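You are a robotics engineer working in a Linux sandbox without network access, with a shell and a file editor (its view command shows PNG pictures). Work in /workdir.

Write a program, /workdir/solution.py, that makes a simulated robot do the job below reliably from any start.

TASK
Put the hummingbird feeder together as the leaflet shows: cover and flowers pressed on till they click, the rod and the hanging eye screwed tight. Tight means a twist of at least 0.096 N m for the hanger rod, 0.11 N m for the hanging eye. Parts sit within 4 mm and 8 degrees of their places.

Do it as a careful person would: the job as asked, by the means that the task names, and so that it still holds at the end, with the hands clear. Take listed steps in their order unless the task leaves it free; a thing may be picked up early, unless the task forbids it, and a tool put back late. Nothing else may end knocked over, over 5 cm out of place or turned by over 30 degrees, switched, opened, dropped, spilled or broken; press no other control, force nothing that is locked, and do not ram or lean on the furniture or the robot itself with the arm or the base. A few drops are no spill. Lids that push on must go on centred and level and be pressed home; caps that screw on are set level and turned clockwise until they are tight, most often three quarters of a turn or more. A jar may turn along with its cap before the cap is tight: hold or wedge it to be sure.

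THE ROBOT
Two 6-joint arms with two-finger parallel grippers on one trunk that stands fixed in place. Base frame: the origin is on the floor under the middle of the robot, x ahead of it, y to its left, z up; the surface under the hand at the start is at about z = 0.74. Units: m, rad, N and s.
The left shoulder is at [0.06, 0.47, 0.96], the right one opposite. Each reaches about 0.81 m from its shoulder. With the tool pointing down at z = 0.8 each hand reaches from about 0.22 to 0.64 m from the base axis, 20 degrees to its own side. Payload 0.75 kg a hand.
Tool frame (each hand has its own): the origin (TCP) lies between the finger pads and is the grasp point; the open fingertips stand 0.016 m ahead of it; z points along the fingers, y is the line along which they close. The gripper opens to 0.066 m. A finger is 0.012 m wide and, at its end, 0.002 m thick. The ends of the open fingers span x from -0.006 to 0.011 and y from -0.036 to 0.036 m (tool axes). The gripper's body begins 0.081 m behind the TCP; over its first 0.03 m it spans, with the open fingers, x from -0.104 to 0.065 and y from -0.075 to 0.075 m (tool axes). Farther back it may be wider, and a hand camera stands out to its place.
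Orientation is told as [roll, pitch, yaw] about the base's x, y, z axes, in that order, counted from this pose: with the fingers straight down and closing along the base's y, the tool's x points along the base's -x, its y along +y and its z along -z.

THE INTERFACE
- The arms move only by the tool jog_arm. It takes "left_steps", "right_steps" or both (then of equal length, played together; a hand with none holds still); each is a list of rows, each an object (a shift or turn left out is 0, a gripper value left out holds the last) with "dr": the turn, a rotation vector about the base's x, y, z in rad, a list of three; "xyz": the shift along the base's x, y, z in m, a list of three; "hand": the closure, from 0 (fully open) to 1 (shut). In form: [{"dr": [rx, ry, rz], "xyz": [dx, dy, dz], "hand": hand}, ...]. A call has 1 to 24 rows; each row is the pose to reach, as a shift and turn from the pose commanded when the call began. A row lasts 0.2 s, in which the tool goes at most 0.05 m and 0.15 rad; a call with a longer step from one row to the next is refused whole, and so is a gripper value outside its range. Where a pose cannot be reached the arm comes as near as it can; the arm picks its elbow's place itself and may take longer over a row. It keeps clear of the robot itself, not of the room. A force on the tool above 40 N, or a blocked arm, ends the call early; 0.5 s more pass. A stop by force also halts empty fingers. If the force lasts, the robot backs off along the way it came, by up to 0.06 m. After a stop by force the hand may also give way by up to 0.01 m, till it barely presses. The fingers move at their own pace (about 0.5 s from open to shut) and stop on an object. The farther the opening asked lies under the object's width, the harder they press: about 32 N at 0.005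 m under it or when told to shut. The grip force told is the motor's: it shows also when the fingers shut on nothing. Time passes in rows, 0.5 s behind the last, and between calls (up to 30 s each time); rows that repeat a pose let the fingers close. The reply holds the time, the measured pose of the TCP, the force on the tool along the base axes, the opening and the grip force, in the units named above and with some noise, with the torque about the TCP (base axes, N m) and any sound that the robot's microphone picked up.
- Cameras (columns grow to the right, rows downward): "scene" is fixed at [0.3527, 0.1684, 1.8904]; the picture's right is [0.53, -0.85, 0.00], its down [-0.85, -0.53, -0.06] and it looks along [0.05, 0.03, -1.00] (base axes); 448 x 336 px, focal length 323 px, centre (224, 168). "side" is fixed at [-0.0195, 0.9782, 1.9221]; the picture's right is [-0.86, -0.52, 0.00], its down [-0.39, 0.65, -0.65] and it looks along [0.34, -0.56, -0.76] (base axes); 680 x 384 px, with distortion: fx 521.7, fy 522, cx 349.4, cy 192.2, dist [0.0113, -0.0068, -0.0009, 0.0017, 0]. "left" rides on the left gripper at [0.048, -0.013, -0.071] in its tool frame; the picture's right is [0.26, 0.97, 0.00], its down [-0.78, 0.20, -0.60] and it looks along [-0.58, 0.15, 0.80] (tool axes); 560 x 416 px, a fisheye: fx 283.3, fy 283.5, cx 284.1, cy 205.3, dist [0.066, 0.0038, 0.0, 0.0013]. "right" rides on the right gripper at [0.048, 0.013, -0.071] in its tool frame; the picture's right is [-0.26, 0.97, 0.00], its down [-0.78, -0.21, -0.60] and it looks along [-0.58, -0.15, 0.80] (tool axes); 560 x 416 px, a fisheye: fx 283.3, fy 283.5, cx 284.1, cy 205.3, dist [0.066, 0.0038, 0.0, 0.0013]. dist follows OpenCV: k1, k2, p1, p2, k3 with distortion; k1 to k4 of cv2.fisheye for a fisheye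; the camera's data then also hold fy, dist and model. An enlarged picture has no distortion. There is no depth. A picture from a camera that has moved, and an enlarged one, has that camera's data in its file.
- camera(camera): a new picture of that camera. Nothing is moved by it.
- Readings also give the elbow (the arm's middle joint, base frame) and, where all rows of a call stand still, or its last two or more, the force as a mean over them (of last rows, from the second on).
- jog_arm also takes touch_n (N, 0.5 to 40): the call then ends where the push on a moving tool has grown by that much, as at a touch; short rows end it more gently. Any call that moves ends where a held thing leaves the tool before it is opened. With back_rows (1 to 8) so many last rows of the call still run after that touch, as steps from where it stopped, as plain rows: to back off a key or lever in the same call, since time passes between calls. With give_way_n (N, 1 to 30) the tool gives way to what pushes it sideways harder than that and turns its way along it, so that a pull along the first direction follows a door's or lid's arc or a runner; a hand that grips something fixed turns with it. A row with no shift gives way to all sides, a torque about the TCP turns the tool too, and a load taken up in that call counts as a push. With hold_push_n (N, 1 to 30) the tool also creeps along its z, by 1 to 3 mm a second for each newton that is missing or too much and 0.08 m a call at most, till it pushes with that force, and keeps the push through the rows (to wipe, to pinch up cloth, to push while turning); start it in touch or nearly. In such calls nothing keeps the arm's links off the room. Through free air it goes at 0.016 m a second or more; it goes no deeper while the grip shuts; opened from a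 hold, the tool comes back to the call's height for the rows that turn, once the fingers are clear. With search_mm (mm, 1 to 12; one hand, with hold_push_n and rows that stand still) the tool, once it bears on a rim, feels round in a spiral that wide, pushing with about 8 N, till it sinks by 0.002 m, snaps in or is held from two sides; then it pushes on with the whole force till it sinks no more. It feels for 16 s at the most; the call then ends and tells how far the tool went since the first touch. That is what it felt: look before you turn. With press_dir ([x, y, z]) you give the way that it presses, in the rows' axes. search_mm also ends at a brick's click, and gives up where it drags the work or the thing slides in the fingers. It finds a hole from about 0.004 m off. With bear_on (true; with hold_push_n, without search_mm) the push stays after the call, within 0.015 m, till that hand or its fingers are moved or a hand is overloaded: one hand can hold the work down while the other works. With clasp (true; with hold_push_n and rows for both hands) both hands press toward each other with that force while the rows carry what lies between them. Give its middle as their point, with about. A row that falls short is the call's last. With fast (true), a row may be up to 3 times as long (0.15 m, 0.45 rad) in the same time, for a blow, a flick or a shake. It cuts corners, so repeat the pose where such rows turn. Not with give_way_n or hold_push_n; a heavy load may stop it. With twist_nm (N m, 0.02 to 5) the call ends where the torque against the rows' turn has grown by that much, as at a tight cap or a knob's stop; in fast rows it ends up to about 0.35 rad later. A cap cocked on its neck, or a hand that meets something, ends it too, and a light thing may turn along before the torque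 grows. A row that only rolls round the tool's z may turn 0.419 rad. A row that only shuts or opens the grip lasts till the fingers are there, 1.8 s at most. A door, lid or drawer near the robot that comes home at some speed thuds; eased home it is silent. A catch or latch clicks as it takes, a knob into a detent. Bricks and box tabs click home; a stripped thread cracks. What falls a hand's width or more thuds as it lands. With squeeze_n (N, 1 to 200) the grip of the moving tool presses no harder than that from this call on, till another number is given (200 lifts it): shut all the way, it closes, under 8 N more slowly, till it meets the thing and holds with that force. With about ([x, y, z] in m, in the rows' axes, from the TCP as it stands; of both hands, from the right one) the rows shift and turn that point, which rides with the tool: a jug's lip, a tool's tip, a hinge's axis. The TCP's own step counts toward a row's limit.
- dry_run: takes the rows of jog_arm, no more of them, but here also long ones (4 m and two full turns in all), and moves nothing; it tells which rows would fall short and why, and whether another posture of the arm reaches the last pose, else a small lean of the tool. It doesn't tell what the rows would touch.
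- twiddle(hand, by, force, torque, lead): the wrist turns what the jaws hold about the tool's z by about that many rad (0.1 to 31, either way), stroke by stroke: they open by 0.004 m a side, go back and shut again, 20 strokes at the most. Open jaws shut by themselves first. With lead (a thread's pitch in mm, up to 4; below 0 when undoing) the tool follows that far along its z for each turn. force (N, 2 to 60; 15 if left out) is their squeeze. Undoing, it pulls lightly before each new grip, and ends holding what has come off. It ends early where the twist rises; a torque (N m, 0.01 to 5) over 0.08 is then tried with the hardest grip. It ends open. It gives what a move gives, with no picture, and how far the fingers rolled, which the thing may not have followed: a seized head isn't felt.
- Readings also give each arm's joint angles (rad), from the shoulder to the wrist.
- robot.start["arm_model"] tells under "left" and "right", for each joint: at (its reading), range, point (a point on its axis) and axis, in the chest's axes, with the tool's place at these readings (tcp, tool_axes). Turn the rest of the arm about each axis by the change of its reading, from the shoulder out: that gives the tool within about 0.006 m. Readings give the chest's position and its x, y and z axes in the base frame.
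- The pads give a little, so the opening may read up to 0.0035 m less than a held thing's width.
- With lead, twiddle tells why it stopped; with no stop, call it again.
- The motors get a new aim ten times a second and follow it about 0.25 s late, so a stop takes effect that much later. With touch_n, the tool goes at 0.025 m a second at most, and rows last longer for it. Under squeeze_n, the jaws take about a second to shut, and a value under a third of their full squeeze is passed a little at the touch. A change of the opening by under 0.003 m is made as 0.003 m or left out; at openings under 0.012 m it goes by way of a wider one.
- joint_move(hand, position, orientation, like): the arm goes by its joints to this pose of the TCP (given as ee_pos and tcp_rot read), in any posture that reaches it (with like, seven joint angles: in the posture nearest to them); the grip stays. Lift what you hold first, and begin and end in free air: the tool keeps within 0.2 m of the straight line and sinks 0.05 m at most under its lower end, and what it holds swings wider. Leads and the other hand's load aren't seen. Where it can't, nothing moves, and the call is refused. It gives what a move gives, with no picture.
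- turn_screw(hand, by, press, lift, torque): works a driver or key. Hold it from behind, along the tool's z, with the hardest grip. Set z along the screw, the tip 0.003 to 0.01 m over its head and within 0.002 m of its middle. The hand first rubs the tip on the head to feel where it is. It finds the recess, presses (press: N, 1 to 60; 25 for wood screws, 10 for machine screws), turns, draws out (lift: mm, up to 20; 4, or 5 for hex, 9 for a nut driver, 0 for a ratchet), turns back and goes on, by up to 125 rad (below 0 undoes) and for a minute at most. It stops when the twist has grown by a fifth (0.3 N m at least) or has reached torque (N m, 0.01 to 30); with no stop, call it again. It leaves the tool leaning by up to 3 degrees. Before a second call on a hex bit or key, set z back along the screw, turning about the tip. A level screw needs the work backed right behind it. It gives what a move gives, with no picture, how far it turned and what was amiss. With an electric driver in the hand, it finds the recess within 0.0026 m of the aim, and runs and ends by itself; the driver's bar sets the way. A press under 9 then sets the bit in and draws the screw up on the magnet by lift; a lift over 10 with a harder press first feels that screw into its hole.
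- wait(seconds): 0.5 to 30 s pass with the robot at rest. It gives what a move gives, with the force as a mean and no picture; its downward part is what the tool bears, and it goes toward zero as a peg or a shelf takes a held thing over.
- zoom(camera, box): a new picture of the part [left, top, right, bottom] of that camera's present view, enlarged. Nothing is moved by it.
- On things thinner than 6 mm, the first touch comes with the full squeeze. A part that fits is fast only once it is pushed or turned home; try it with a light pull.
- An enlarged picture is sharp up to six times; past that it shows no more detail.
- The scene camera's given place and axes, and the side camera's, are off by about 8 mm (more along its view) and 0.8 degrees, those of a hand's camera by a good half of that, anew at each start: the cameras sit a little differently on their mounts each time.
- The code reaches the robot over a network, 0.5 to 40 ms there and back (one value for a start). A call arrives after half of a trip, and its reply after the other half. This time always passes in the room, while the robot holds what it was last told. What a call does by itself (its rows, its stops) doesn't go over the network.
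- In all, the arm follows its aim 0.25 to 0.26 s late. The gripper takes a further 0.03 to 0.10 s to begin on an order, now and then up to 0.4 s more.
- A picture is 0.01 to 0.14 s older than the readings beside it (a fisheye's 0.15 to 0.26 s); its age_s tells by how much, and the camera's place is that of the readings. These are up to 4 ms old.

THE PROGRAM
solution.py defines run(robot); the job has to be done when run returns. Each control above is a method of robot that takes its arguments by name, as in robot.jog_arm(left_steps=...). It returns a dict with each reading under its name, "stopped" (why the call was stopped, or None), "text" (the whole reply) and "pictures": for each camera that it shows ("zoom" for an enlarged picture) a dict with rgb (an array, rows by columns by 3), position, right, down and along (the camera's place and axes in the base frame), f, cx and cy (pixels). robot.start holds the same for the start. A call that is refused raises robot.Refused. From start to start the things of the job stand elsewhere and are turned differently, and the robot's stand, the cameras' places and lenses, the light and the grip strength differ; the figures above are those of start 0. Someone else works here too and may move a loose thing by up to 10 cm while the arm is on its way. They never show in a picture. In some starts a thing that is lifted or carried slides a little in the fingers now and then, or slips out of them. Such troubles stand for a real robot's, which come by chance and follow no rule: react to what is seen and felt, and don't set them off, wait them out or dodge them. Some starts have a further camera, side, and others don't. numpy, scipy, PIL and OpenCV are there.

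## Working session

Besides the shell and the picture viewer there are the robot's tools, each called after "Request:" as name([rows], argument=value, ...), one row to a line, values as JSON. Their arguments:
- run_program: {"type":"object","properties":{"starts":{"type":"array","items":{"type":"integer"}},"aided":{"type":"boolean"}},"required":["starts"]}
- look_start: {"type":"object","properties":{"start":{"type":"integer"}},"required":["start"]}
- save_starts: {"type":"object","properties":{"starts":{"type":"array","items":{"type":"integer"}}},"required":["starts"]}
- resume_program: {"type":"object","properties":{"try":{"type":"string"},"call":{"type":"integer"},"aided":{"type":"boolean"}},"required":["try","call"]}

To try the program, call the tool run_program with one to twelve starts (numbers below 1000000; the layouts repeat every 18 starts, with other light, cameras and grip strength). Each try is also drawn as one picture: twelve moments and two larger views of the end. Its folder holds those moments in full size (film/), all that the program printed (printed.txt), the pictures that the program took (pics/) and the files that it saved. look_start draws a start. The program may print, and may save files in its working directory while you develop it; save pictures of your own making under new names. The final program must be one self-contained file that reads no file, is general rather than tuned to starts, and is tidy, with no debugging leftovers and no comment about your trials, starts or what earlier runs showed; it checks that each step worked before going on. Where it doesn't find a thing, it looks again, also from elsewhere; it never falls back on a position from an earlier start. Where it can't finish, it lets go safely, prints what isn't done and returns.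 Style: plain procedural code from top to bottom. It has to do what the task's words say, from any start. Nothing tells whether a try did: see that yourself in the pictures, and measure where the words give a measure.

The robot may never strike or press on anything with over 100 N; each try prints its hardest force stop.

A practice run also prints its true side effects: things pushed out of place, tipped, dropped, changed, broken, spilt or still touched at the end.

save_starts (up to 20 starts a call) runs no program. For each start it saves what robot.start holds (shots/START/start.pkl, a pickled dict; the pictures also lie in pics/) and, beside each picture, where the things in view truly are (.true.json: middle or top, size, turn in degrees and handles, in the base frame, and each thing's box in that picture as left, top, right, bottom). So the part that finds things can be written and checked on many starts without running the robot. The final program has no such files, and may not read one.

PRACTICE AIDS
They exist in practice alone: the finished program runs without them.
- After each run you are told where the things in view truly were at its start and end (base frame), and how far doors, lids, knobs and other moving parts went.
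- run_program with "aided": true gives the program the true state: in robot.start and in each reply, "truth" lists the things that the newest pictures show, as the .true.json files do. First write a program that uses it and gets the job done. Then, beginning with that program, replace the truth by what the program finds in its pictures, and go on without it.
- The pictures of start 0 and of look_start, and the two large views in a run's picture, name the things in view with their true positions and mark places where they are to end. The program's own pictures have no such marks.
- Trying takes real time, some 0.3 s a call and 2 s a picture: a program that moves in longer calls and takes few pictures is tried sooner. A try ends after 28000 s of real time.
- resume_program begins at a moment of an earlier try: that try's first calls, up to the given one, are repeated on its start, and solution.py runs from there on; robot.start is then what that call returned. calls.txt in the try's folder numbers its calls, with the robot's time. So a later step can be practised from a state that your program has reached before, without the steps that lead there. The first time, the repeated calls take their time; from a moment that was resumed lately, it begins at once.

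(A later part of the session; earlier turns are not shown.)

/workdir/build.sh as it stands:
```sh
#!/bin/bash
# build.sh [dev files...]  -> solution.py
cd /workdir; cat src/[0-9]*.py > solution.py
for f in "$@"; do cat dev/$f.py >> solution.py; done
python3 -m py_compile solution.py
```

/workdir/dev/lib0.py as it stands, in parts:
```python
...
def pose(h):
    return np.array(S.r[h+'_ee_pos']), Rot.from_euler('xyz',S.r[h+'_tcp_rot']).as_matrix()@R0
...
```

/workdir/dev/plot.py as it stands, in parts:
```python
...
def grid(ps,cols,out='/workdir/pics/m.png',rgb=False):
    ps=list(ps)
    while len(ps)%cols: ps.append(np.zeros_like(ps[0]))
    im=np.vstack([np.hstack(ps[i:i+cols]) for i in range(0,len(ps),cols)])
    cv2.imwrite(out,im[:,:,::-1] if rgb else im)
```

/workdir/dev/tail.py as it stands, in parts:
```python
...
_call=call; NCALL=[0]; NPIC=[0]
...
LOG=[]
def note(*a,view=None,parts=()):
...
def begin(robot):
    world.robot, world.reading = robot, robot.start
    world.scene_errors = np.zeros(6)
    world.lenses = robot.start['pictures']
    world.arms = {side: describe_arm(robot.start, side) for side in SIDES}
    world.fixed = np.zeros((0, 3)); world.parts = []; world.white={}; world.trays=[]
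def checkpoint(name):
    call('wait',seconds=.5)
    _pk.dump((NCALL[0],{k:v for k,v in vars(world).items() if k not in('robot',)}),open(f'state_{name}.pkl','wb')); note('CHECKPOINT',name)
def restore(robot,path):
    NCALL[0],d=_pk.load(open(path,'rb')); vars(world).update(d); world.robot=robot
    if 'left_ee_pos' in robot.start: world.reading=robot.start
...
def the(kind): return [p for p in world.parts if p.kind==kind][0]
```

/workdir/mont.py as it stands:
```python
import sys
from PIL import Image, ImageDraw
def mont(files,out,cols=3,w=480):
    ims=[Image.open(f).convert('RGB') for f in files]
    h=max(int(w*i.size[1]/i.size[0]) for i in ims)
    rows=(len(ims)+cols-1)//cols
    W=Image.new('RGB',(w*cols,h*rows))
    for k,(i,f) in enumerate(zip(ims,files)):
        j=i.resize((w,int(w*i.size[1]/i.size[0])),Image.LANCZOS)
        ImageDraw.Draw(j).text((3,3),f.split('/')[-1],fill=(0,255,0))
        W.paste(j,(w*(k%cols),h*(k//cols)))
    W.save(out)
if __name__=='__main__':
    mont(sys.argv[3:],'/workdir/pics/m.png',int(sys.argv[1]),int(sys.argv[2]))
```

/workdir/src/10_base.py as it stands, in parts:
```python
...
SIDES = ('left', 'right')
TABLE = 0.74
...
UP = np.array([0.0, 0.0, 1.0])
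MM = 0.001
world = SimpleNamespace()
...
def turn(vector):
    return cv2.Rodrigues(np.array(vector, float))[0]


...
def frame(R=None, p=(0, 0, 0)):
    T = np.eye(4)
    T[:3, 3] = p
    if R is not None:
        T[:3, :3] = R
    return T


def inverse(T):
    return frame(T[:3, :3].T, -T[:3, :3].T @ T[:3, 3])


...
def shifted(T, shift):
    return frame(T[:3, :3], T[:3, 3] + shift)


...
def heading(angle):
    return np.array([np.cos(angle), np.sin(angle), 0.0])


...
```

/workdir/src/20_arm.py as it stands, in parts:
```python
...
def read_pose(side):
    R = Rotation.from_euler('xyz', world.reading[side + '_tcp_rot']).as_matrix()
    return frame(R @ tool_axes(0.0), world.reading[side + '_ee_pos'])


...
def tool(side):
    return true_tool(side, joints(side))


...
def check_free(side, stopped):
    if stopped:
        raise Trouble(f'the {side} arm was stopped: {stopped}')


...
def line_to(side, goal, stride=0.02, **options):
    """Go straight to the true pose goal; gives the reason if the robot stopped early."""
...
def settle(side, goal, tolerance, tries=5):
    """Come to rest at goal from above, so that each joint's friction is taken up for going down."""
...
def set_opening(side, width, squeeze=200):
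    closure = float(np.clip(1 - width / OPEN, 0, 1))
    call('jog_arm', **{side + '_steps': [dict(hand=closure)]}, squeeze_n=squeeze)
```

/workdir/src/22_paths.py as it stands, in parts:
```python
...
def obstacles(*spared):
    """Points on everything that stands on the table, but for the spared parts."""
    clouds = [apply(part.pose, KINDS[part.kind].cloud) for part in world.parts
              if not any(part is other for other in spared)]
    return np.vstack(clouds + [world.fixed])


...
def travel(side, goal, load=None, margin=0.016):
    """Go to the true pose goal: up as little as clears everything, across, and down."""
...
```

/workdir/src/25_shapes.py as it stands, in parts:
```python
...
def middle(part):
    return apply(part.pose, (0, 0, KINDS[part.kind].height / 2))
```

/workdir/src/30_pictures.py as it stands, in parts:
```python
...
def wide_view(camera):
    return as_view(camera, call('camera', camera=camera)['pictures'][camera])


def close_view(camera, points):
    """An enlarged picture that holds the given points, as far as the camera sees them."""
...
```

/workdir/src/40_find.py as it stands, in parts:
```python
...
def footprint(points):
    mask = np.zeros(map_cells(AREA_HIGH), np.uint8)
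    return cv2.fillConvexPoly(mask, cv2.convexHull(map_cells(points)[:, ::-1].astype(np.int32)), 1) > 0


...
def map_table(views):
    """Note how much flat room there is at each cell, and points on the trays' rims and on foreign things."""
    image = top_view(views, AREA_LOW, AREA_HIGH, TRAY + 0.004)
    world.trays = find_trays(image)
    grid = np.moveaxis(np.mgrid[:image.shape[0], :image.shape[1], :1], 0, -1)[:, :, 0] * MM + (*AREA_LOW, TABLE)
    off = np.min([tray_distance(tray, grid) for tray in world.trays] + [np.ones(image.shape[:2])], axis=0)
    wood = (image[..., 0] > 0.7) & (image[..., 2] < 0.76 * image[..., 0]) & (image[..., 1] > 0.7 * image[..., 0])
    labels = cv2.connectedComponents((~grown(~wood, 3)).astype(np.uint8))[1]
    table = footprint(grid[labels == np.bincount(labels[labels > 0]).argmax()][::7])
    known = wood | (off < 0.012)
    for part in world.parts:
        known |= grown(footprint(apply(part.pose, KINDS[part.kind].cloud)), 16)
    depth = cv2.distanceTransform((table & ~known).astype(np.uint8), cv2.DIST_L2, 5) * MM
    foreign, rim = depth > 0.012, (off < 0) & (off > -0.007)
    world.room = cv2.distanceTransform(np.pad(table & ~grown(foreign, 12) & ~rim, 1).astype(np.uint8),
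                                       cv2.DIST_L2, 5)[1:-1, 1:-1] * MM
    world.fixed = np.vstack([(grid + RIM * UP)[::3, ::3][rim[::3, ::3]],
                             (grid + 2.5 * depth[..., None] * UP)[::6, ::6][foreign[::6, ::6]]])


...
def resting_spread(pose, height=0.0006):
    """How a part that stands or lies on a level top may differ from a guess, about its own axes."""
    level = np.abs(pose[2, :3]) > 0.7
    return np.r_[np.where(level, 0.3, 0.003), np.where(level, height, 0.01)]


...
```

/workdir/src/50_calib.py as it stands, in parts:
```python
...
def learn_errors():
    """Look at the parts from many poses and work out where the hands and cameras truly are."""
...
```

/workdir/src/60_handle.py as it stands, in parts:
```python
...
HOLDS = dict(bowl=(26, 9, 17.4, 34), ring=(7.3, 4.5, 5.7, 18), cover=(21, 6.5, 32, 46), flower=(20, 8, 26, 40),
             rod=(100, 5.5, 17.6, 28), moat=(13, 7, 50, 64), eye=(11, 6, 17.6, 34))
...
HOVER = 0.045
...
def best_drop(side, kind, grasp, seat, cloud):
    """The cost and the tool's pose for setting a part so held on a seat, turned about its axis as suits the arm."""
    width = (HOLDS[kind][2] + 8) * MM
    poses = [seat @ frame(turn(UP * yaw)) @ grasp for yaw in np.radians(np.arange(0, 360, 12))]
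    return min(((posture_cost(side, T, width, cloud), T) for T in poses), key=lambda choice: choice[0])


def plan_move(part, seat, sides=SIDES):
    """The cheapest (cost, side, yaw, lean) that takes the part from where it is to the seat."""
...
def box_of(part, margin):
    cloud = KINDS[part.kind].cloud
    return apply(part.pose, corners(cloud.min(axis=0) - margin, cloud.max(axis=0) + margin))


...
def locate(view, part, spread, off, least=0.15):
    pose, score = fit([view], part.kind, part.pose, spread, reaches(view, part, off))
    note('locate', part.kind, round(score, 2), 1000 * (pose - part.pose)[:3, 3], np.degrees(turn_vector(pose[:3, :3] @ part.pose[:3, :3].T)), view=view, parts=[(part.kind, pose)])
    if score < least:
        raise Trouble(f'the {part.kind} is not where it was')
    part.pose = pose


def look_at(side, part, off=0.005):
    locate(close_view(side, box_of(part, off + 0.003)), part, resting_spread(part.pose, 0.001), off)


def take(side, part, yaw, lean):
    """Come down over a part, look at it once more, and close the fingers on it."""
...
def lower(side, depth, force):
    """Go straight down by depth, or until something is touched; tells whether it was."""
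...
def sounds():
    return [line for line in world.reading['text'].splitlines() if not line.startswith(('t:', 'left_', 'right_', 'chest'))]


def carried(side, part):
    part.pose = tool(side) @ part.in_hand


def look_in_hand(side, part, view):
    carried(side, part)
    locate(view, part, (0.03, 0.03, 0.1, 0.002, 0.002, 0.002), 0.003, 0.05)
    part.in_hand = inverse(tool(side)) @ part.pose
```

```bash
cd /workdir && cat src/60_handle.py dev/tail.py dev/d.py
```

```text
# ---------------------------------------------------------------- taking hold of parts

# height of the grip on the part, how far the fingertips reach past it, width there, opening to come with
HOLDS = dict(bowl=(26, 9, 17.4, 34), ring=(7.3, 4.5, 5.7, 18), cover=(21, 6.5, 32, 46), flower=(20, 8, 26, 40),
             rod=(100, 5.5, 17.6, 28), moat=(13, 7, 50, 64), eye=(11, 6, 17.6, 34))
LEANS = np.radians(np.arange(-70, 71, 10))
HOVER = 0.045


def grasp_pose(kind, yaw, lean):
    """The tool's pose in the part's axes."""
    height, past = np.array(HOLDS[kind][:2]) * MM
    R = tool_axes(yaw, lean)
    point = height * UP + (0.092 * heading(yaw + np.pi / 2) if kind == 'ring' else 0)
    return frame(R, point + R[:, 2] * (past - 0.016))


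def grasp_yaws(part):
    if abs(part.pose[2, 2]) < 0.7 or part.kind == 'eye':
        return np.array([0, np.pi]) + (np.pi / 2 if part.kind == 'eye' else 0)
    if part.kind == 'flower':
        return np.radians(np.arange(18, 360, 36))
    if part.kind == 'ring':
        return np.radians([yaw - 90 for yaw in range(0, 360, 12) if 20 < yaw % 72 < 52])
    return np.radians(np.arange(0, 360, 15))


def posture_cost(side, T, width, cloud, least=0.002):
    """How awkward it is to come down to the pose T; inf where it cannot be done."""
    cost = 0.0
    for height in (0, 0.02, HOVER):
        q = joints_for(side, shifted(T, height * UP))
        if not within_limits(q):
            return np.inf
        cost = max(cost, 0.3 * abs(q[3]) + 0.05 * abs(q[5]) + 1.5 * max(0, 0.6 - q[2]) + 1.5 * max(0, 0.7 - q[4]))
    room = min(clearance(shifted(T, height * UP), width, cloud) for height in (0, 0.015, 0.03))
    return cost + 40 * max(0, 0.01 - room) if room > least else np.inf


def best_pick(side, part, lean, cloud):
    width = HOLDS[part.kind][3] * MM
    return min((posture_cost(side, part.pose @ grasp_pose(part.kind, yaw, lean), width, cloud), yaw)
               for yaw in grasp_yaws(part))


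def best_drop(side, kind, grasp, seat, cloud):
    """The cost and the tool's pose for setting a part so held on a seat, turned about its axis as suits the arm."""
    width = (HOLDS[kind][2] + 8) * MM
    poses = [seat @ frame(turn(UP * yaw)) @ grasp for yaw in np.radians(np.arange(0, 360, 12))]
    return min(((posture_cost(side, T, width, cloud), T) for T in poses), key=lambda choice: choice[0])


def plan_move(part, seat, sides=SIDES):
    """The cheapest (cost, side, yaw, lean) that takes the part from where it is to the seat."""
    cloud, plans = obstacles(part), []
    for side in sides:
        for lean in [0.0] if part.kind in ('ring', 'bowl') else LEANS:
            cost, yaw = best_pick(side, part, lean, cloud)
            if np.isfinite(cost):
                cost += best_drop(side, part.kind, grasp_pose(part.kind, yaw, lean), seat, cloud)[0]
                plans.append((cost + 1.5 * lean ** 2 + 0.3 * abs(lean), side, yaw, lean))
    return min(plans, default=(np.inf, None, 0, 0))


def box_of(part, margin):
    cloud = KINDS[part.kind].cloud
    return apply(part.pose, corners(cloud.min(axis=0) - margin, cloud.max(axis=0) + margin))


def reaches(view, part, off):
    """Ever shorter search lengths for a part that may lie so far off."""
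    reach = off * view['f'] / np.linalg.norm(middle(part) - view['pose'][:3, 3])
    return [r for r in (40, 28, 20, 14, 10, 7) if r < reach] + [7, 5, 3, 3, 2, 2]


def locate(view, part, spread, off, least=0.15):
    pose, score = fit([view], part.kind, part.pose, spread, reaches(view, part, off))
    note('locate', part.kind, round(score, 2), 1000 * (pose - part.pose)[:3, 3], np.degrees(turn_vector(pose[:3, :3] @ part.pose[:3, :3].T)), view=view, parts=[(part.kind, pose)])
    if score < least:
        raise Trouble(f'the {part.kind} is not where it was')
    part.pose = pose


def look_at(side, part, off=0.005):
    locate(close_view(side, box_of(part, off + 0.003)), part, resting_spread(part.pose, 0.001), off)


def take(side, part, yaw, lean):
    """Come down over a part, look at it once more, and close the fingers on it."""
    withdraw(SIDES[side == 'left'])
    grasp = grasp_pose(part.kind, yaw, lean)
    width, wide = np.array(HOLDS[part.kind][2:]) * MM
    set_opening(side, OPEN)
    travel(side, shifted(part.pose @ grasp, HOVER * UP))
    look_at(side, part)
    set_opening(side, wide)
    settle(side, shifted(part.pose @ grasp, 0.02 * UP), 0.001, 3)
    lower(side, tool(side)[2, 3] - (part.pose @ grasp)[2, 3], 8)
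    note('at grasp', 1000 * (tool(side) - part.pose @ grasp)[:3, 3])
    set_opening(side, 0)
    note('grip', opening(side), world.reading[side + '_gripper_force'])
    if abs(opening(side) - width + 0.001) > 0.004:
        raise Trouble(f'the {part.kind} is not between the fingers')
    part.in_hand = inverse(tool(side)) @ part.pose
    part.in_hand[1, 3] -= (part.in_hand @ grasp)[1, 3]


def lower(side, depth, force):
    """Go straight down by depth, or until something is touched; tells whether it was."""
    start, count = tool(side), int(depth / 0.003) + 1
    path = [joints_for(side, shifted(start, -depth * UP * min(1, k / count))) for k in range(1, count + 2)]
    stopped = follow(side, path, touch_n=force)
    note('lower', round(1000 * depth, 1), 1000 * (tool(side) - start)[:3, 3], stopped, world.reading[side + '_force'], sounds())
    return bool(stopped)


def sounds():
    return [line for line in world.reading['text'].splitlines() if not line.startswith(('t:', 'left_', 'right_', 'chest'))]


def carried(side, part):
    part.pose = tool(side) @ part.in_hand


def look_in_hand(side, part, view):
    carried(side, part)
    locate(view, part, (0.03, 0.03, 0.1, 0.002, 0.002, 0.002), 0.003, 0.05)
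    part.in_hand = inverse(tool(side)) @ part.pose


# ---- development only
import pickle as _pk, time as _time
np.set_printoptions(precision=2,suppress=True,linewidth=200)
_call=call; NCALL=[0]; NPIC=[0]
def call(control, **a):
    NCALL[0]+=1
    return _call(control, **a)
def overlay(view,parts,scale=1,cam=None):
    im=cv2.resize(view['rgb'],None,fx=scale,fy=scale,interpolation=cv2.INTER_CUBIC)
    for p in parts:
        m=match(view,p.kind,p.pose,3,cam)
        if not hasattr(m,'places'): continue
        for u,k in zip(m.places,m.found): cv2.circle(im,tuple(np.round(((u+.5)*scale-.5)*8).astype(int).tolist()),6,(0,255,0) if k else (0,80,255),-1,cv2.LINE_AA,3)
    return im
LOG=[]
def note(*a,view=None,parts=()):
    s=' '.join([f'[{NCALL[0]}]']+[str(x) for x in a])
    if view is not None:
        NPIC[0]+=1; name=f'v{NCALL[0]:04d}_{NPIC[0]}'; s+=' '+name
        if getattr(world.robot,'real',1):
            cv2.imwrite(name+'.jpg',overlay(view,[SimpleNamespace(kind=k,pose=T) for k,T in parts])[:,:,::-1])
    LOG.append(s)
    if getattr(world.robot,'real',1): open('log.txt','a').write(s+'\n')
    else: print(s)
def begin(robot):
    world.robot, world.reading = robot, robot.start
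    world.scene_errors = np.zeros(6)
    world.lenses = robot.start['pictures']
    world.arms = {side: describe_arm(robot.start, side) for side in SIDES}
    world.fixed = np.zeros((0, 3)); world.parts = []; world.white={}; world.trays=[]
def checkpoint(name):
    call('wait',seconds=.5)
    _pk.dump((NCALL[0],{k:v for k,v in vars(world).items() if k not in('robot',)}),open(f'state_{name}.pkl','wb')); note('CHECKPOINT',name)
def restore(robot,path):
    NCALL[0],d=_pk.load(open(path,'rb')); vars(world).update(d); world.robot=robot
    if 'left_ee_pos' in robot.start: world.reading=robot.start
def truth_parts(things):
    out=[]
    for t in things:
        n=t['name'].split()[-1]
        if n not in KINDS: continue
        c=np.array(t['centre']); R=turn(UP*np.radians(t['yaw']-90))
        if n=='rod': R=turn(UP*np.radians(t['yaw']+180))@turn([np.pi/2,0,0])
        out.append(SimpleNamespace(kind=n,pose=frame(R,c-R[:,2]*KINDS[n].height/2)))
    return out
def the(kind): return [p for p in world.parts if p.kind==kind][0]
import sys,pickle,time; sys.path.insert(0,'/workdir'); sys.path.insert(0,'/workdir/dev')
from solution import *
np.set_printoptions(precision=2,suppress=True,linewidth=170)
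STARTS=[0,5,6,12,13,14,15,17]
def load(s):
    D=pickle.load(open(f'/workdir/runs/013_start{s}/tiles.pkl','rb')); begin(SimpleNamespace(start=D['start'],real=0))
    world.white={'scene':white_of(np.vstack([v['rgb'] for v in D['tiles']]))}
    for h in SIDES: world.white[h]=white_of(np.vstack([v['rgb'] for v in D['views'] if v['camera']==h]))
    world.trays=find_trays(top_view(D['tiles'],AREA_LOW,AREA_HIGH,TRAY+.004))
    return D
def show(ims,cols,name='m',w=None):
    ims=[(np.clip(i,0,1.15)*220).astype(np.uint8) if i.dtype!=np.uint8 else i for i in ims]
    if w: ims=[cv2.resize(i,(w,int(w*i.shape[0]/i.shape[1])),interpolation=cv2.INTER_AREA) for i in ims]
    H=max(i.shape[0] for i in ims); W=max(i.shape[1] for i in ims); out=np.zeros((H*((len(ims)+cols-1)//cols),W*cols,3),np.uint8)
    for k,i in enumerate(ims): out[k//cols*H:k//cols*H+i.shape[0],k%cols*W:k%cols*W+i.shape[1]]=i
    cv2.imwrite(f'/workdir/pics/{name}.png',out[:,:,::-1])
def classes(b):
    return np.dstack([np.maximum(colour_share(b,'red'),colour_share(b,'white')*.5),np.maximum(colour_share(b,'gold'),colour_share(b,'white')*.5),colour_share(b,'clear')])
def centre(p): return apply(p.pose,(0,0,KINDS[p.kind].height/2))
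def errs(parts,truth):
    T=truth_parts(truth); out=[]
    for p in parts:
        c=[t for t in T if t.kind==p.kind]
        if c: t=min(c,key=lambda t:np.linalg.norm(centre(t)-centre(p))); out.append(1000*(centre(p)-centre(t)))
        else: out.append(np.full(3,np.nan))
    return np.array(out)
def loadcal(s):
    D=load(s); C=pickle.load(open(f'/workdir/dev/cal{s}.pkl','rb')); world.parts=C['parts']; world.scene_errors=C['scene']
    for h in SIDES: world.arms[h].errors=C['errors'][h]
    for v,a in zip(D['tiles']+D['views'],C['aims']): v['aim']=a; v['pose']=camera_pose(v)@twist(a)
    return D
def groups(rows):
    out={}
    for kind,m in rows:
        for L,N,o,sc in zip(m.local*1000,m.normal,m.off,m.scale):
            r=np.hypot(L[0],L[1]); z=L[2]; nr=(N[0]*L[0]+N[1]*L[1])/max(r,1e-6)
            if kind=='cover' and 30<r<58: key=('hole',round(z,1))
            elif kind=='ring' and r>87: key=('hoop','out' if nr>.3 else 'in' if nr<-.3 else 'flat')
            elif kind=='ring' and r>69: key=('spoke',0)
            elif kind=='flower' and z>19: key=('petal',round(z,1),round(r*2)/2)
            elif kind=='eye' and z>16.1: key=('hoop','y' if abs(N[0])>.7 else 'out' if N@(L-(0,0,27.5))>0 else 'in')
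            else:
                cre=np.abs(np.array(CREASE.get(kind,[]))-z).min()<.01
                key=(round(r,1),round(z,1) if cre else 'side')
            out.setdefault((kind,)+key,[]).append((o,sc/1000))
    for k in sorted(out,key=str):
        a=np.array(out[k])
        if len(a)>60: print(k,len(a),'px %.2f mm %.2f mad %.2f sc %.1f'%(np.median(a[:,0]),np.median(a[:,0]/a[:,1]),np.median(np.abs(a[:,0]-np.median(a[:,0]))),np.median(a[:,1])))
CREASE={k:[z for z,n in zip(*np.unique(np.round(v.rows[np.abs(v.rows[:,1,2]-v.rows[:,2,2])>.01,0,2]*1000,3),return_counts=True))] for k,v in KINDS.items()}
import ana0
def closeups():
    D=loadcal(0); out=[]
    for run in ('004_start0','011_start0'):
        for p in ana0.load('/workdir/runs/'+run)[1]:
            if p['kind']!='zoom': continue
            v=as_view(p['cam'],{k:p[k] for k in ('rgb','position','right','down','along','f','cx','cy')})
            part=min(world.parts,key=lambda q:np.linalg.norm(project(v,centre(q))-280)/50+np.linalg.norm(centre(q)-v['pose'][:3,3])/.05)
            out.append((v,part,p['file']))
    return out
```

View /workdir/start0/pics/000_scene.png

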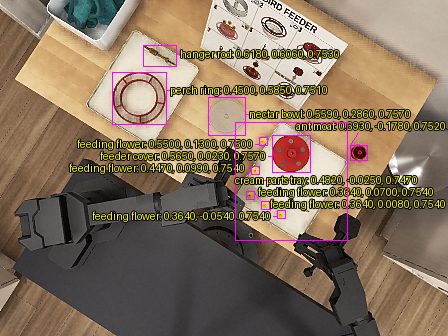

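View /workdir/pics/m.png

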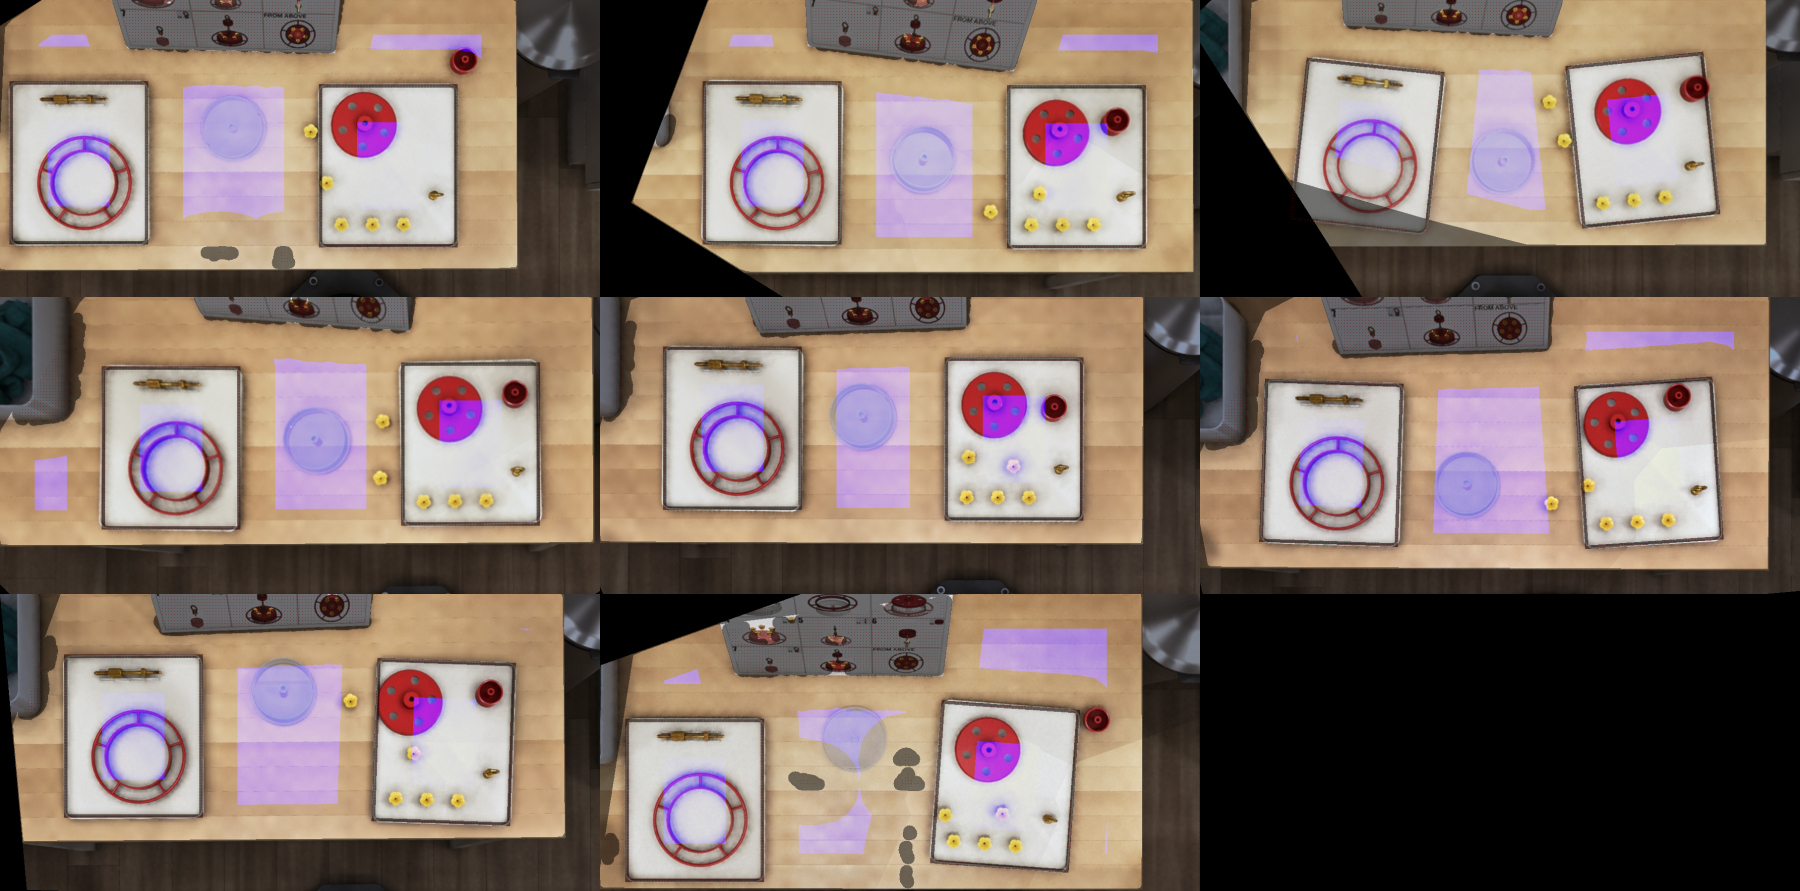

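```bash
cd /workdir && python3 - <<'E'
import re
p='src/40_find.py'; s=open(p).read()
s=s.replace("(image[..., 2] < 0.76 * image[..., 0])","(image[..., 2] < 0.86 * image[..., 0])")
s=s.replace("table = footprint(grid[labels == np.bincount(labels[labels > 0]).argmax()][::7])","table = footprint(grid[(labels == np.bincount(labels[labels > 0]).argmax()) | (off < 0)][::7])")
open(p,'w').write(s)
E
cat dev/t4.py; cat > dev/r1.py <<'E'
def run(robot):
    begin(robot)
    learn_errors()
    for p in world.parts: note(p.kind, 1000*middle(p))
    for s in SIDES: note(s, np.degrees(world.arms[s].errors[:9]), 1000*world.arms[s].errors[9:12])
    checkpoint('cal')
    print(LOG[-1])
E
./build.sh tail r1 && python3 dev/t4.py
```

```text
from d import *
import solution
solution.GAMMA=2.2; ims=[]; rows=[]
for v,p,f in closeups():
    if p.kind not in sys.argv[1:]: continue
    T,sc=fit([v],p.kind,p.pose,resting_spread(p.pose),(20,12,8,5,3,3,2)); print(f[-25:],p.kind,round(sc,2),1000*(T-p.pose)[:3,3],v['f'])
    ims.append(overlay(v,[SimpleNamespace(kind=p.kind,pose=T)])); rows.append((p.kind,match(v,p.kind,T,3)))
show(ims[:9],3)Traceback (most recent call last):
  File "/workdir/dev/t4.py", line 8, in <module>
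    show(ims[:9],3)
    ~~~~^^^^^^^^^^^
  File "/workdir/dev/d.py", line 14, in show
    H=max(i.shape[0] for i in ims); W=max(i.shape[1] for i in ims); out=np.zeros((H*((len(ims)+cols-1)//cols),W*cols,3),np.uint8)
ValueError: max() iterable argument is empty
```

Request:
run_program(starts=[0])

```text
start 0: the program ran to its end; ended at 153 s after 78 calls; force stops 0; side effects: none; picture: runs/014_start0/film.png
truly, at the start (base frame, m): nectar bowl middle [0.559, 0.286, 0.757], turned -135.0 degrees; perch ring middle [0.45, 0.585, 0.751], turned -90.0 degrees; ant moat middle [0.693, -0.178, 0.752], turned 27.0 degrees; feeder cover middle [0.565, 0.023, 0.757], turned -94.0 degrees; feeding flower middle [0.364, 0.07, 0.754], turned -90.0 degrees; feeding flower middle [0.364, 0.008, 0.754], turned -90.0 degrees; feeding flower middle [0.364, -0.054, 0.754], turned -90.0 degrees; feeding flower middle [0.447, 0.099, 0.754], turned -168.0 degrees; feeding flower middle [0.55, 0.13, 0.75], turned 11.0 degrees; hanger rod middle [0.618, 0.606, 0.753], turned -180.0 degrees; hanging eye middle [0.422, -0.117, 0.765], turned -90.0 degrees; cream parts tray middle [0.482, -0.025, 0.747], turned -90.0 degrees
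truly, at the end (base frame, m): nectar bowl middle [0.559, 0.286, 0.757], turned -135.0 degrees; perch ring middle [0.45, 0.585, 0.751], turned -90.0 degrees; ant moat middle [0.693, -0.178, 0.752], turned 27.0 degrees; feeder cover middle [0.565, 0.023, 0.757], turned -94.0 degrees; feeding flower middle [0.364, 0.07, 0.754], turned -90.0 degrees; feeding flower middle [0.364, 0.008, 0.754], turned -90.0 degrees; feeding flower middle [0.364, -0.054, 0.754], turned -90.0 degrees; feeding flower middle [0.447, 0.099, 0.754], turned -168.0 degrees; feeding flower middle [0.55, 0.13, 0.75], turned 11.0 degrees; hanger rod middle [0.618, 0.606, 0.753], turned -180.0 degrees; cream parts tray middle [0.49, 0.596, 0.747], turned -90.0 degrees
truly, parts that move: trash can lid turns from 0 (shut) to 94 (open) degrees: -0 at the start, -0 to -0 on the way, -0 at the end
[78] CHECKPOINT cal
```

```bash
cd /workdir && cat runs/014_start0/log.txt; ls runs/014_start0; tail -3 runs/014_start0/calls.txt | cut -c1-200
```

```text
[69] survey [np.int64(406), np.int64(473), np.int64(508), np.int64(230), np.int64(486), np.int64(507), np.int64(532), np.int64(347), np.int64(428), np.int64(449), np.int64(542), np.int64(430), np.int64(176), np.int64(521), np.int64(217), np.int64(584), np.int64(391), np.int64(371), np.int64(412), np.int64(454), np.int64(242), np.int64(455), np.int64(515), np.int64(382)] [0.04 0.04 0.05]
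[77] ring [450.03 588.39 751.08]
[77] cover [567.47  25.2  757.74]
[77] bowl [559.66 288.72 757.7 ]
[77] moat [ 696.19 -174.7   751.96]
[77] rod [618.98 609.02 753.04]
[77] flower [366.12  71.87 754.5 ]
[77] flower [366.35   9.86 754.5 ]
[77] flower [449.02 101.12 754.5 ]
[77] flower [366.57 -52.17 754.5 ]
[77] flower [551.8 132.2 750.5]
[77] eye [ 425.12 -115.27  765.01]
[77] left [ 0.89 -0.12 -0.18 -2.58  0.34 -1.76 -0.19  0.02  0.13] [ 0.98  3.73 -2.31]
[77] right [ 0.24 -0.28  0.12 -0.2  -0.86 -1.35  0.01  0.16  0.03] [ 2.08  0.55 -0.61]
[78] CHECKPOINT cal
calls.txt
film
film.png
log.txt
pics
printed.txt
solution.py
state_cal.pkl
76 149.5 s zoom
77 149.6 s zoom
78 153.2 s wait
```

```bash
cd /workdir && python3 - <<'E'
p='src/60_handle.py'; s=open(p).read()
s=s.replace("point = height * UP + (0.092 * heading(yaw + np.pi / 2) if kind == 'ring' else 0)","point = height * UP + (0.092 * heading(yaw - np.pi / 2) if kind == 'ring' else 0)")
s=s.replace("np.radians([yaw - 90 for yaw","np.radians([yaw + 90 for yaw")
s+='''

def aimed(side, part, seat):
    """The tool's pose that puts the held part on the seat, turned about its axis as it is now."""
    offset = (inverse(seat) @ tool(side) @ part.in_hand)[:3, :3]
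    yaw = np.arctan2(offset[1, 0] - offset[0, 1], offset[0, 0] + offset[1, 1])
    return seat @ frame(turn(UP * yaw)) @ inverse(part.in_hand)


def let_go(side, part, rise=HOVER):
    carried(side, part)
    set_opening(side, HOLDS[part.kind][3] * MM)
    check_free(side, line_to(side, shifted(tool(side), rise * UP)))
'''
open(p,'w').write(s)
E
cat > dev/r2.py <<'E'
def run(robot):
    restore(robot,'/workdir/runs/014_start0/state_cal.pkl')
    bowl, ring = the('bowl'), the('ring')
    seat = frame(None,(0.43,0.245,TABLE))
    cost, side, yaw, lean = plan_move(bowl, seat, ['left']); note(cost,side,yaw,lean)
    take(side,bowl,yaw,lean)
    goal = best_drop(side,'bowl',inverse(bowl.in_hand),seat,obstacles(bowl))[1]
    line_to(side, shifted(tool(side),0.03*UP))
    look_in_hand(side,bowl,close_view(side,box_of(bowl,.02)))
    travel(side, shifted(goal,0.02*UP), bowl)
    settle(side, shifted(aimed(side,bowl,seat),0.006*UP),0.002,1)
    lower(side,0.012,4)
    let_go(side,bowl)
    note('bowl', 1000*bowl.pose[:3,3])
    bowl.pose=frame(None,(*bowl.pose[:2,3],TABLE))
    look_at(side,bowl)
    checkpoint('bowl')
    seat = lambda: bowl.pose@frame(None,(0,0,.0126))
    cost, side, yaw, lean = plan_move(ring, seat(), ['left']); note(cost,side,yaw,lean)
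    take(side,ring,yaw,lean)
    goal = best_drop(side,'ring',inverse(ring.in_hand),seat(),obstacles(ring))[1]
    travel(side, shifted(goal,0.04*UP), ring)
    for k in range(2):
        view=wide_view(side)
        look_in_hand(side,ring,view)
        locate(view,bowl,resting_spread(bowl.pose),0.003)
        goal=aimed(side,ring,seat())
        settle(side,shifted(goal,0.026*UP),0.0006)
        note('settled',1000*(tool(side)-goal)[:3,3])
    lower(side,0.032,4)
    view=wide_view(side); look_in_hand(side,ring,view)
    note('ring',1000*(ring.pose-seat())[:3,3])
    let_go(side,ring)
    look_at(side,ring)
    checkpoint('ring')
    print('\n'.join(LOG))
E
./build.sh tail r2
```

```text
(no output)
```

Request:
resume_program(try="014_start0", call=78)

```text
start 0: the program crashed; ended at 202 s after 30 calls; force stops 0; side effects: feeder perch is still touched; picture: runs/015_start0/film.png
truly, at the start (base frame, m): nectar bowl middle [0.559, 0.286, 0.757], turned -135.0 degrees; perch ring middle [0.45, 0.585, 0.751], turned -90.0 degrees; ant moat middle [0.693, -0.178, 0.752], turned 27.0 degrees; feeder cover middle [0.565, 0.023, 0.757], turned -94.0 degrees; feeding flower middle [0.364, 0.07, 0.754], turned -90.0 degrees; feeding flower middle [0.364, 0.008, 0.754], turned -90.0 degrees; feeding flower middle [0.364, -0.054, 0.754], turned -90.0 degrees; feeding flower middle [0.447, 0.099, 0.754], turned -168.0 degrees; feeding flower middle [0.55, 0.13, 0.75], turned 11.0 degrees; hanger rod middle [0.618, 0.606, 0.753], turned -180.0 degrees; hanging eye middle [0.422, -0.117, 0.765], turned -90.0 degrees; cream parts tray middle [0.482, -0.025, 0.747], turned -90.0 degrees
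truly, at the end (base frame, m): nectar bowl middle [0.434, 0.24, 0.757], turned -144.0 degrees; perch ring middle [0.43, 0.249, 0.8], turned -167.0 degrees; ant moat middle [0.693, -0.178, 0.752], turned 27.0 degrees; feeder cover middle [0.565, 0.023, 0.757], turned -94.0 degrees; feeding flower middle [0.364, 0.07, 0.754], turned -90.0 degrees; feeding flower middle [0.364, 0.008, 0.754], turned -90.0 degrees; feeding flower middle [0.364, -0.054, 0.754], turned -90.0 degrees; feeding flower middle [0.447, 0.099, 0.754], turned -168.0 degrees; feeding flower middle [0.55, 0.13, 0.75], turned 11.0 degrees; hanger rod middle [0.618, 0.606, 0.753], turned -180.0 degrees; hanging eye middle [0.422, -0.117, 0.765], turned -90.0 degrees; cream parts tray middle [0.482, -0.025, 0.747], turned -90.0 degrees; cream parts tray middle [0.49, 0.596, 0.747], turned -90.0 degrees; hummingbird feeder leaflet middle [0.814, 0.287, 0.873], turned -92.0 degrees
truly, parts that move: trash can lid turns from 0 (shut) to 94 (open) degrees: -0 at the start, -0 to -0 on the way, -0 at the end
Traceback (most recent call last):
  File "solution.py", line 1129, in run
    look_in_hand(side,ring,view)
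    ~~~~~~~~~~~~^^^^^^^^^^^^^^^^
  File "solution.py", line 1042, in look_in_hand
    locate(view, part, (0.03, 0.03, 0.1, 0.002, 0.002, 0.002), 0.003, 0.05)
    ~~~~~~^^^^^^^^^^^^^^^^^^^^^^^^^^^^^^^^^^^^^^^^^^^^^^^^^^^^^^^^^^^^^^^^^
  File "solution.py", line 995, in locate
    raise Trouble(f'the {part.kind} is not where it was')
<run_path>.Trouble: the ring is not where it was
```

```bash
cd /workdir && cat runs/015_start0/log.txt; python3 mont.py 3 560 runs/015_start0/v*.jpg
```

```text
[78] 0.03561325656552482 left 6.021385919380437 0.0
[81] locate bowl 0.62 [ 0.47  0.45 -1.02] [ 0.07 -0.04 -0.02] v0081_1
[86] lower 21.7 [ -0.57   0.17 -22.32] None [2.2, -0.1, 2.8] ["left joints allow a turn about the tool's z of: [3.142, -2.967]"]
[86] at grasp [-0.77 -0.66 -0.61]
[87] grip 0.0165 32.0
[89] locate bowl 0.38 [ 1.03 -0.6   0.21] [-0.45 -2.56 -0.01] v0089_2
[93] lower 12.0 [ -0.28  -0.92 -11.81] None [1.6, -1.0, 1.1] ["left joints allow a turn about the tool's z of: [2.967, -2.967]"]
[95] bowl [436.25 242.04 751.63]
[96] locate bowl 0.68 [-0.62  0.03  0.75] [-0.03 -0.06 -0.02] v0096_3
[97] CHECKPOINT bowl
[97] 0.34404207334559916 left 7.016223593017205 0.0
[100] locate ring 0.71 [0.04 0.25 0.24] [ 0.09 -0.2  -0.06] v0100_4
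[104] lower 19.7 [ -0.06  -0.19 -20.42] None [1.2, -0.2, 3.5] ["left joints allow a turn about the tool's z of: [3.665, -2.443]"]
[104] at grasp [-0.89 -0.43 -0.69]
[105] grip 0.0024 31.9
[108] locate ring -0.11 [-0.91 -5.1   0.7 ] [-3.57 -0.67 -1.97] v0108_5
```

View /workdir/pics/m.png

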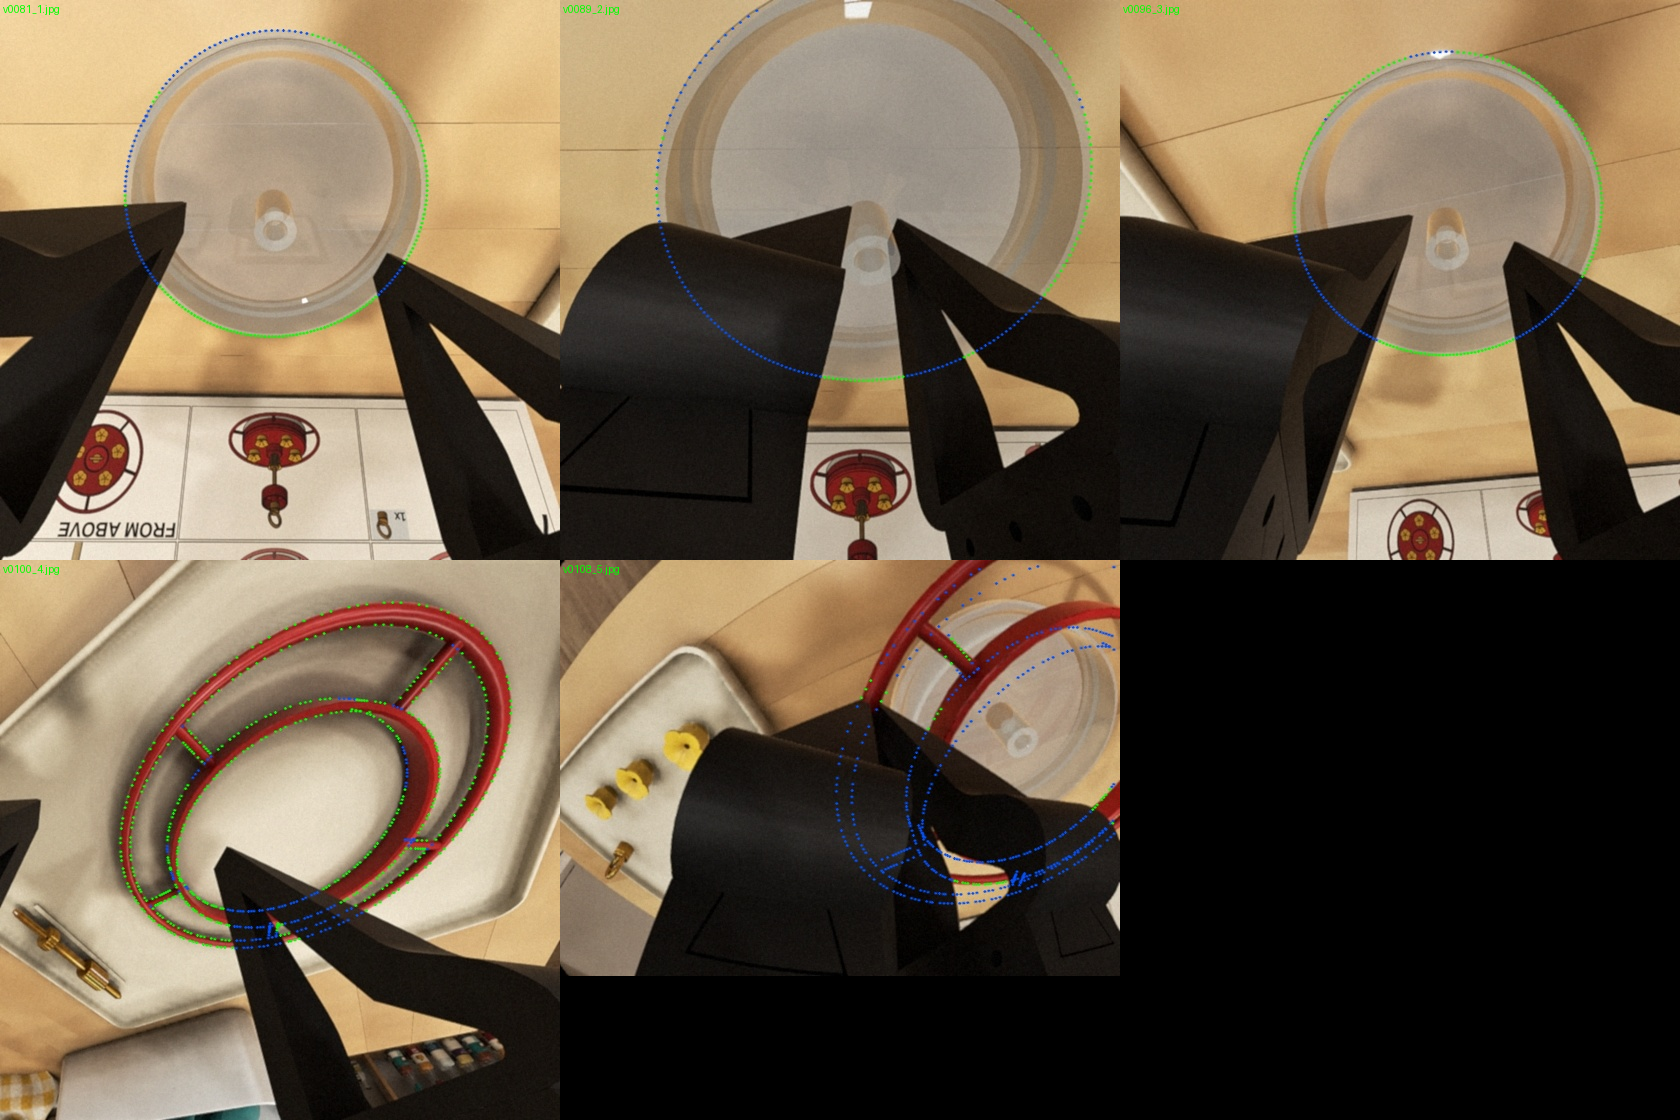

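```bash
cd /workdir && sed -n 79,110p runs/015_start0/calls.txt | cut -c1-220; ls runs/015_start0 runs/015_start0/pics | head -40; cat dev/lib0.py | head -40
```

```text
79 154.0 s jog_arm
80 159.3 s jog_arm
81 159.4 s zoom
82 160.4 s jog_arm
83 162.5 s jog_arm
84 164.7 s jog_arm
85 166.8 s jog_arm
86 169.2 s jog_arm
87 170.1 s jog_arm
88 171.5 s jog_arm
89 171.6 s zoom
90 172.8 s jog_arm
91 175.3 s jog_arm
92 177.5 s jog_arm
93 179.2 s jog_arm
94 180.2 s jog_arm
95 181.9 s jog_arm
96 181.9 s zoom
97 183.0 s wait
98 184.1 s jog_arm
99 187.5 s jog_arm
100 187.5 s zoom
101 188.7 s jog_arm
102 190.9 s jog_arm
103 193.0 s jog_arm
104 195.2 s jog_arm
105 196.1 s jog_arm
106 197.6 s jog_arm
107 202.1 s jog_arm
108 202.1 s camera
runs/015_start0:
calls.txt
film
film.png
log.txt
pics
printed.txt
solution.py
state_bowl.pkl
v0081_1.jpg
v0089_2.jpg
v0096_3.jpg
v0100_4.jpg
v0108_5.jpg

runs/015_start0/pics:
101_zoom.json
101_zoom.png
110_zoom.json
110_zoom.png
118_zoom.json
118_zoom.png
122_zoom.json
122_zoom.png
132_left.json
132_left.png
import numpy as np, pickle, time, cv2
from scipy.spatial.transform import Rotation as Rot
R0=np.diag([-1.,1,-1])
SH={'left':np.array([.06,.47,.96]),'right':np.array([.06,-.47,.96])}
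class G: pass
S=G(); S.log=[]
def call(name,**k):
    r=getattr(S.robot,name)(**k)
    if 'left_ee_pos' in r: S.r=r
    S.log.append((name,k,{a:(b if a!='pictures' else {c:{e:f for e,f in d.items() if e!='rgb'} for c,d in b.items()}) for a,b in r.items()}))
    return r
def begin(robot):
    S.robot=robot; S.r=robot.start; S.log=[('start',{}, {a:b for a,b in robot.start.items() if a!='pictures'})]
def save():
    pickle.dump(S.log,open('log.pkl','wb'))
def pose(h):
    return np.array(S.r[h+'_ee_pos']), Rot.from_euler('xyz',S.r[h+'_tcp_rot']).as_matrix()@R0
def ori(yaw=0,tilt=0,az=None):
    # yaw of the tool, then a lean of the fingertips towards the azimuth az
    if az is None: az=yaw
    return Rot.from_rotvec(-tilt*np.array([-np.sin(az),np.cos(az),0])).as_matrix()@Rot.from_euler('z',yaw).as_matrix()@R0
def rows(d,w,v=.04,a=.12,hold=0,hand=None):
    n=int(max(1,np.ceil(np.linalg.norm(d)/v),np.ceil(np.linalg.norm(w)/a)))
    out=[dict(xyz=list(map(float,d*min(i,n)/n)),dr=list(map(float,w*min(i,n)/n))) for i in range(1,n+1+hold)]
    if hand is not None:
        for o in out: o['hand']=hand
    return out
def goto(h,p,R,v=.04,a=.12,fix=0,**k):
    for it in range(1+fix):
        while True:
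            p0,Ra=pose(h); d=np.array(p)-p0; w=Rot.from_matrix(R@Ra.T).as_rotvec()
            n=max(np.linalg.norm(d)/v,np.linalg.norm(w)/a)
            f=min(1,22/max(n,1e-9))
            r=call('jog_arm',**{h+'_steps':rows(d*f,w*f,v,a,hold=1)},**k)
            if r['stopped']: print('STOP',r['stopped']); return r
            if f==1: break
    return r
def grip(h,c,**k):
    return call('jog_arm',**{h+'_steps':[dict(hand=c)]},**k)
def truth(name):
```

```bash
cd /workdir && python3 - <<'E'
p='dev/tail.py'; s=open(p).read()
s=s.replace("""    NCALL[0]+=1
    return _call(control, **a)
""","""    NCALL[0]+=1
    before={h:read_pose(h) for h in SIDES}
    r=_call(control, **a)
    if 'left_ee_pos' in r:
        for h in SIDES:
            rows=a.get(h+'_steps')
            if rows or a.get('hand')==h:
                want=1000*np.array(rows[-1].get('xyz',(0,0,0))) if rows else 0
                got=1000*(read_pose(h)-before[h])[:3,3]
                o={k:v for k,v in a.items() if not k.endswith('_steps')}
                open('trace.txt','a').write(f"[{NCALL[0]}] {control} {h[0]} n={len(rows or [])} want {want} miss {got-want} F {r[h+'_force']} M {r[h+'_moment']} gap {r[h+'_finger_gap']} {o} {r['stopped'] or ''} {[x for x in sounds() if 'joints allow' not in x]}\\n")
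    return r
""")
s=s.replace("""            cv2.imwrite(name+'.jpg'""","""            _pk.dump(({k:v for k,v in view.items() if k!='balanced'},parts,{h:tool(h) for h in SIDES}),open(name+'.pkl','wb'))
            cv2.imwrite(name+'.jpg'""")
open(p,'w').write(s)
p='src/60_handle.py'; s=open(p).read()
s=s.replace("if not line.startswith(('t:', 'left_', 'right_', 'chest'))]","if not line.startswith(('t:', 'left', 'right', 'chest'))]")
open(p,'w').write(s)
E
./build.sh tail r2
```

```text
(no output)
```

Request:
resume_program(try="014_start0", call=78)

```text
start 0: the program crashed; ended at 204 s after 31 calls; force stops 0; side effects: feeder perch is still touched; picture: runs/016_start0/film.png
truly, at the start (base frame, m): nectar bowl middle [0.559, 0.286, 0.757], turned -135.0 degrees; perch ring middle [0.45, 0.585, 0.751], turned -90.0 degrees; ant moat middle [0.693, -0.178, 0.752], turned 27.0 degrees; feeder cover middle [0.565, 0.023, 0.757], turned -94.0 degrees; feeding flower middle [0.364, 0.07, 0.754], turned -90.0 degrees; feeding flower middle [0.364, 0.008, 0.754], turned -90.0 degrees; feeding flower middle [0.364, -0.054, 0.754], turned -90.0 degrees; feeding flower middle [0.447, 0.099, 0.754], turned -168.0 degrees; feeding flower middle [0.55, 0.13, 0.75], turned 11.0 degrees; hanger rod middle [0.618, 0.606, 0.753], turned -180.0 degrees; hanging eye middle [0.422, -0.117, 0.765], turned -90.0 degrees; cream parts tray middle [0.482, -0.025, 0.747], turned -90.0 degrees
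truly, at the end (base frame, m): nectar bowl middle [0.433, 0.24, 0.757], turned -143.0 degrees; perch ring middle [0.432, 0.25, 0.799], turned -167.0 degrees; ant moat middle [0.693, -0.178, 0.752], turned 27.0 degrees; feeder cover middle [0.565, 0.023, 0.757], turned -94.0 degrees; feeding flower middle [0.364, 0.07, 0.754], turned -90.0 degrees; feeding flower middle [0.364, 0.008, 0.754], turned -90.0 degrees; feeding flower middle [0.364, -0.054, 0.754], turned -90.0 degrees; feeding flower middle [0.447, 0.099, 0.754], turned -168.0 degrees; feeding flower middle [0.55, 0.13, 0.75], turned 11.0 degrees; hanger rod middle [0.618, 0.606, 0.753], turned -180.0 degrees; hanging eye middle [0.422, -0.117, 0.765], turned -90.0 degrees; cream parts tray middle [0.482, -0.025, 0.747], turned -90.0 degrees; hummingbird feeder leaflet middle [0.814, 0.287, 0.873], turned -92.0 degrees; cream parts tray middle [0.49, 0.596, 0.747], turned -90.0 degrees
Traceback (most recent call last):
  File "solution.py", line 1140, in run
    look_in_hand(side,ring,view)
    ~~~~~~~~~~~~^^^^^^^^^^^^^^^^
  File "solution.py", line 1042, in look_in_hand
    locate(view, part, (0.03, 0.03, 0.1, 0.002, 0.002, 0.002), 0.003, 0.05)
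    ~~~~~~^^^^^^^^^^^^^^^^^^^^^^^^^^^^^^^^^^^^^^^^^^^^^^^^^^^^^^^^^^^^^^^^^
  File "solution.py", line 995, in locate
    raise Trouble(f'the {part.kind} is not where it was')
<run_path>.Trouble: the ring is not where it was
```

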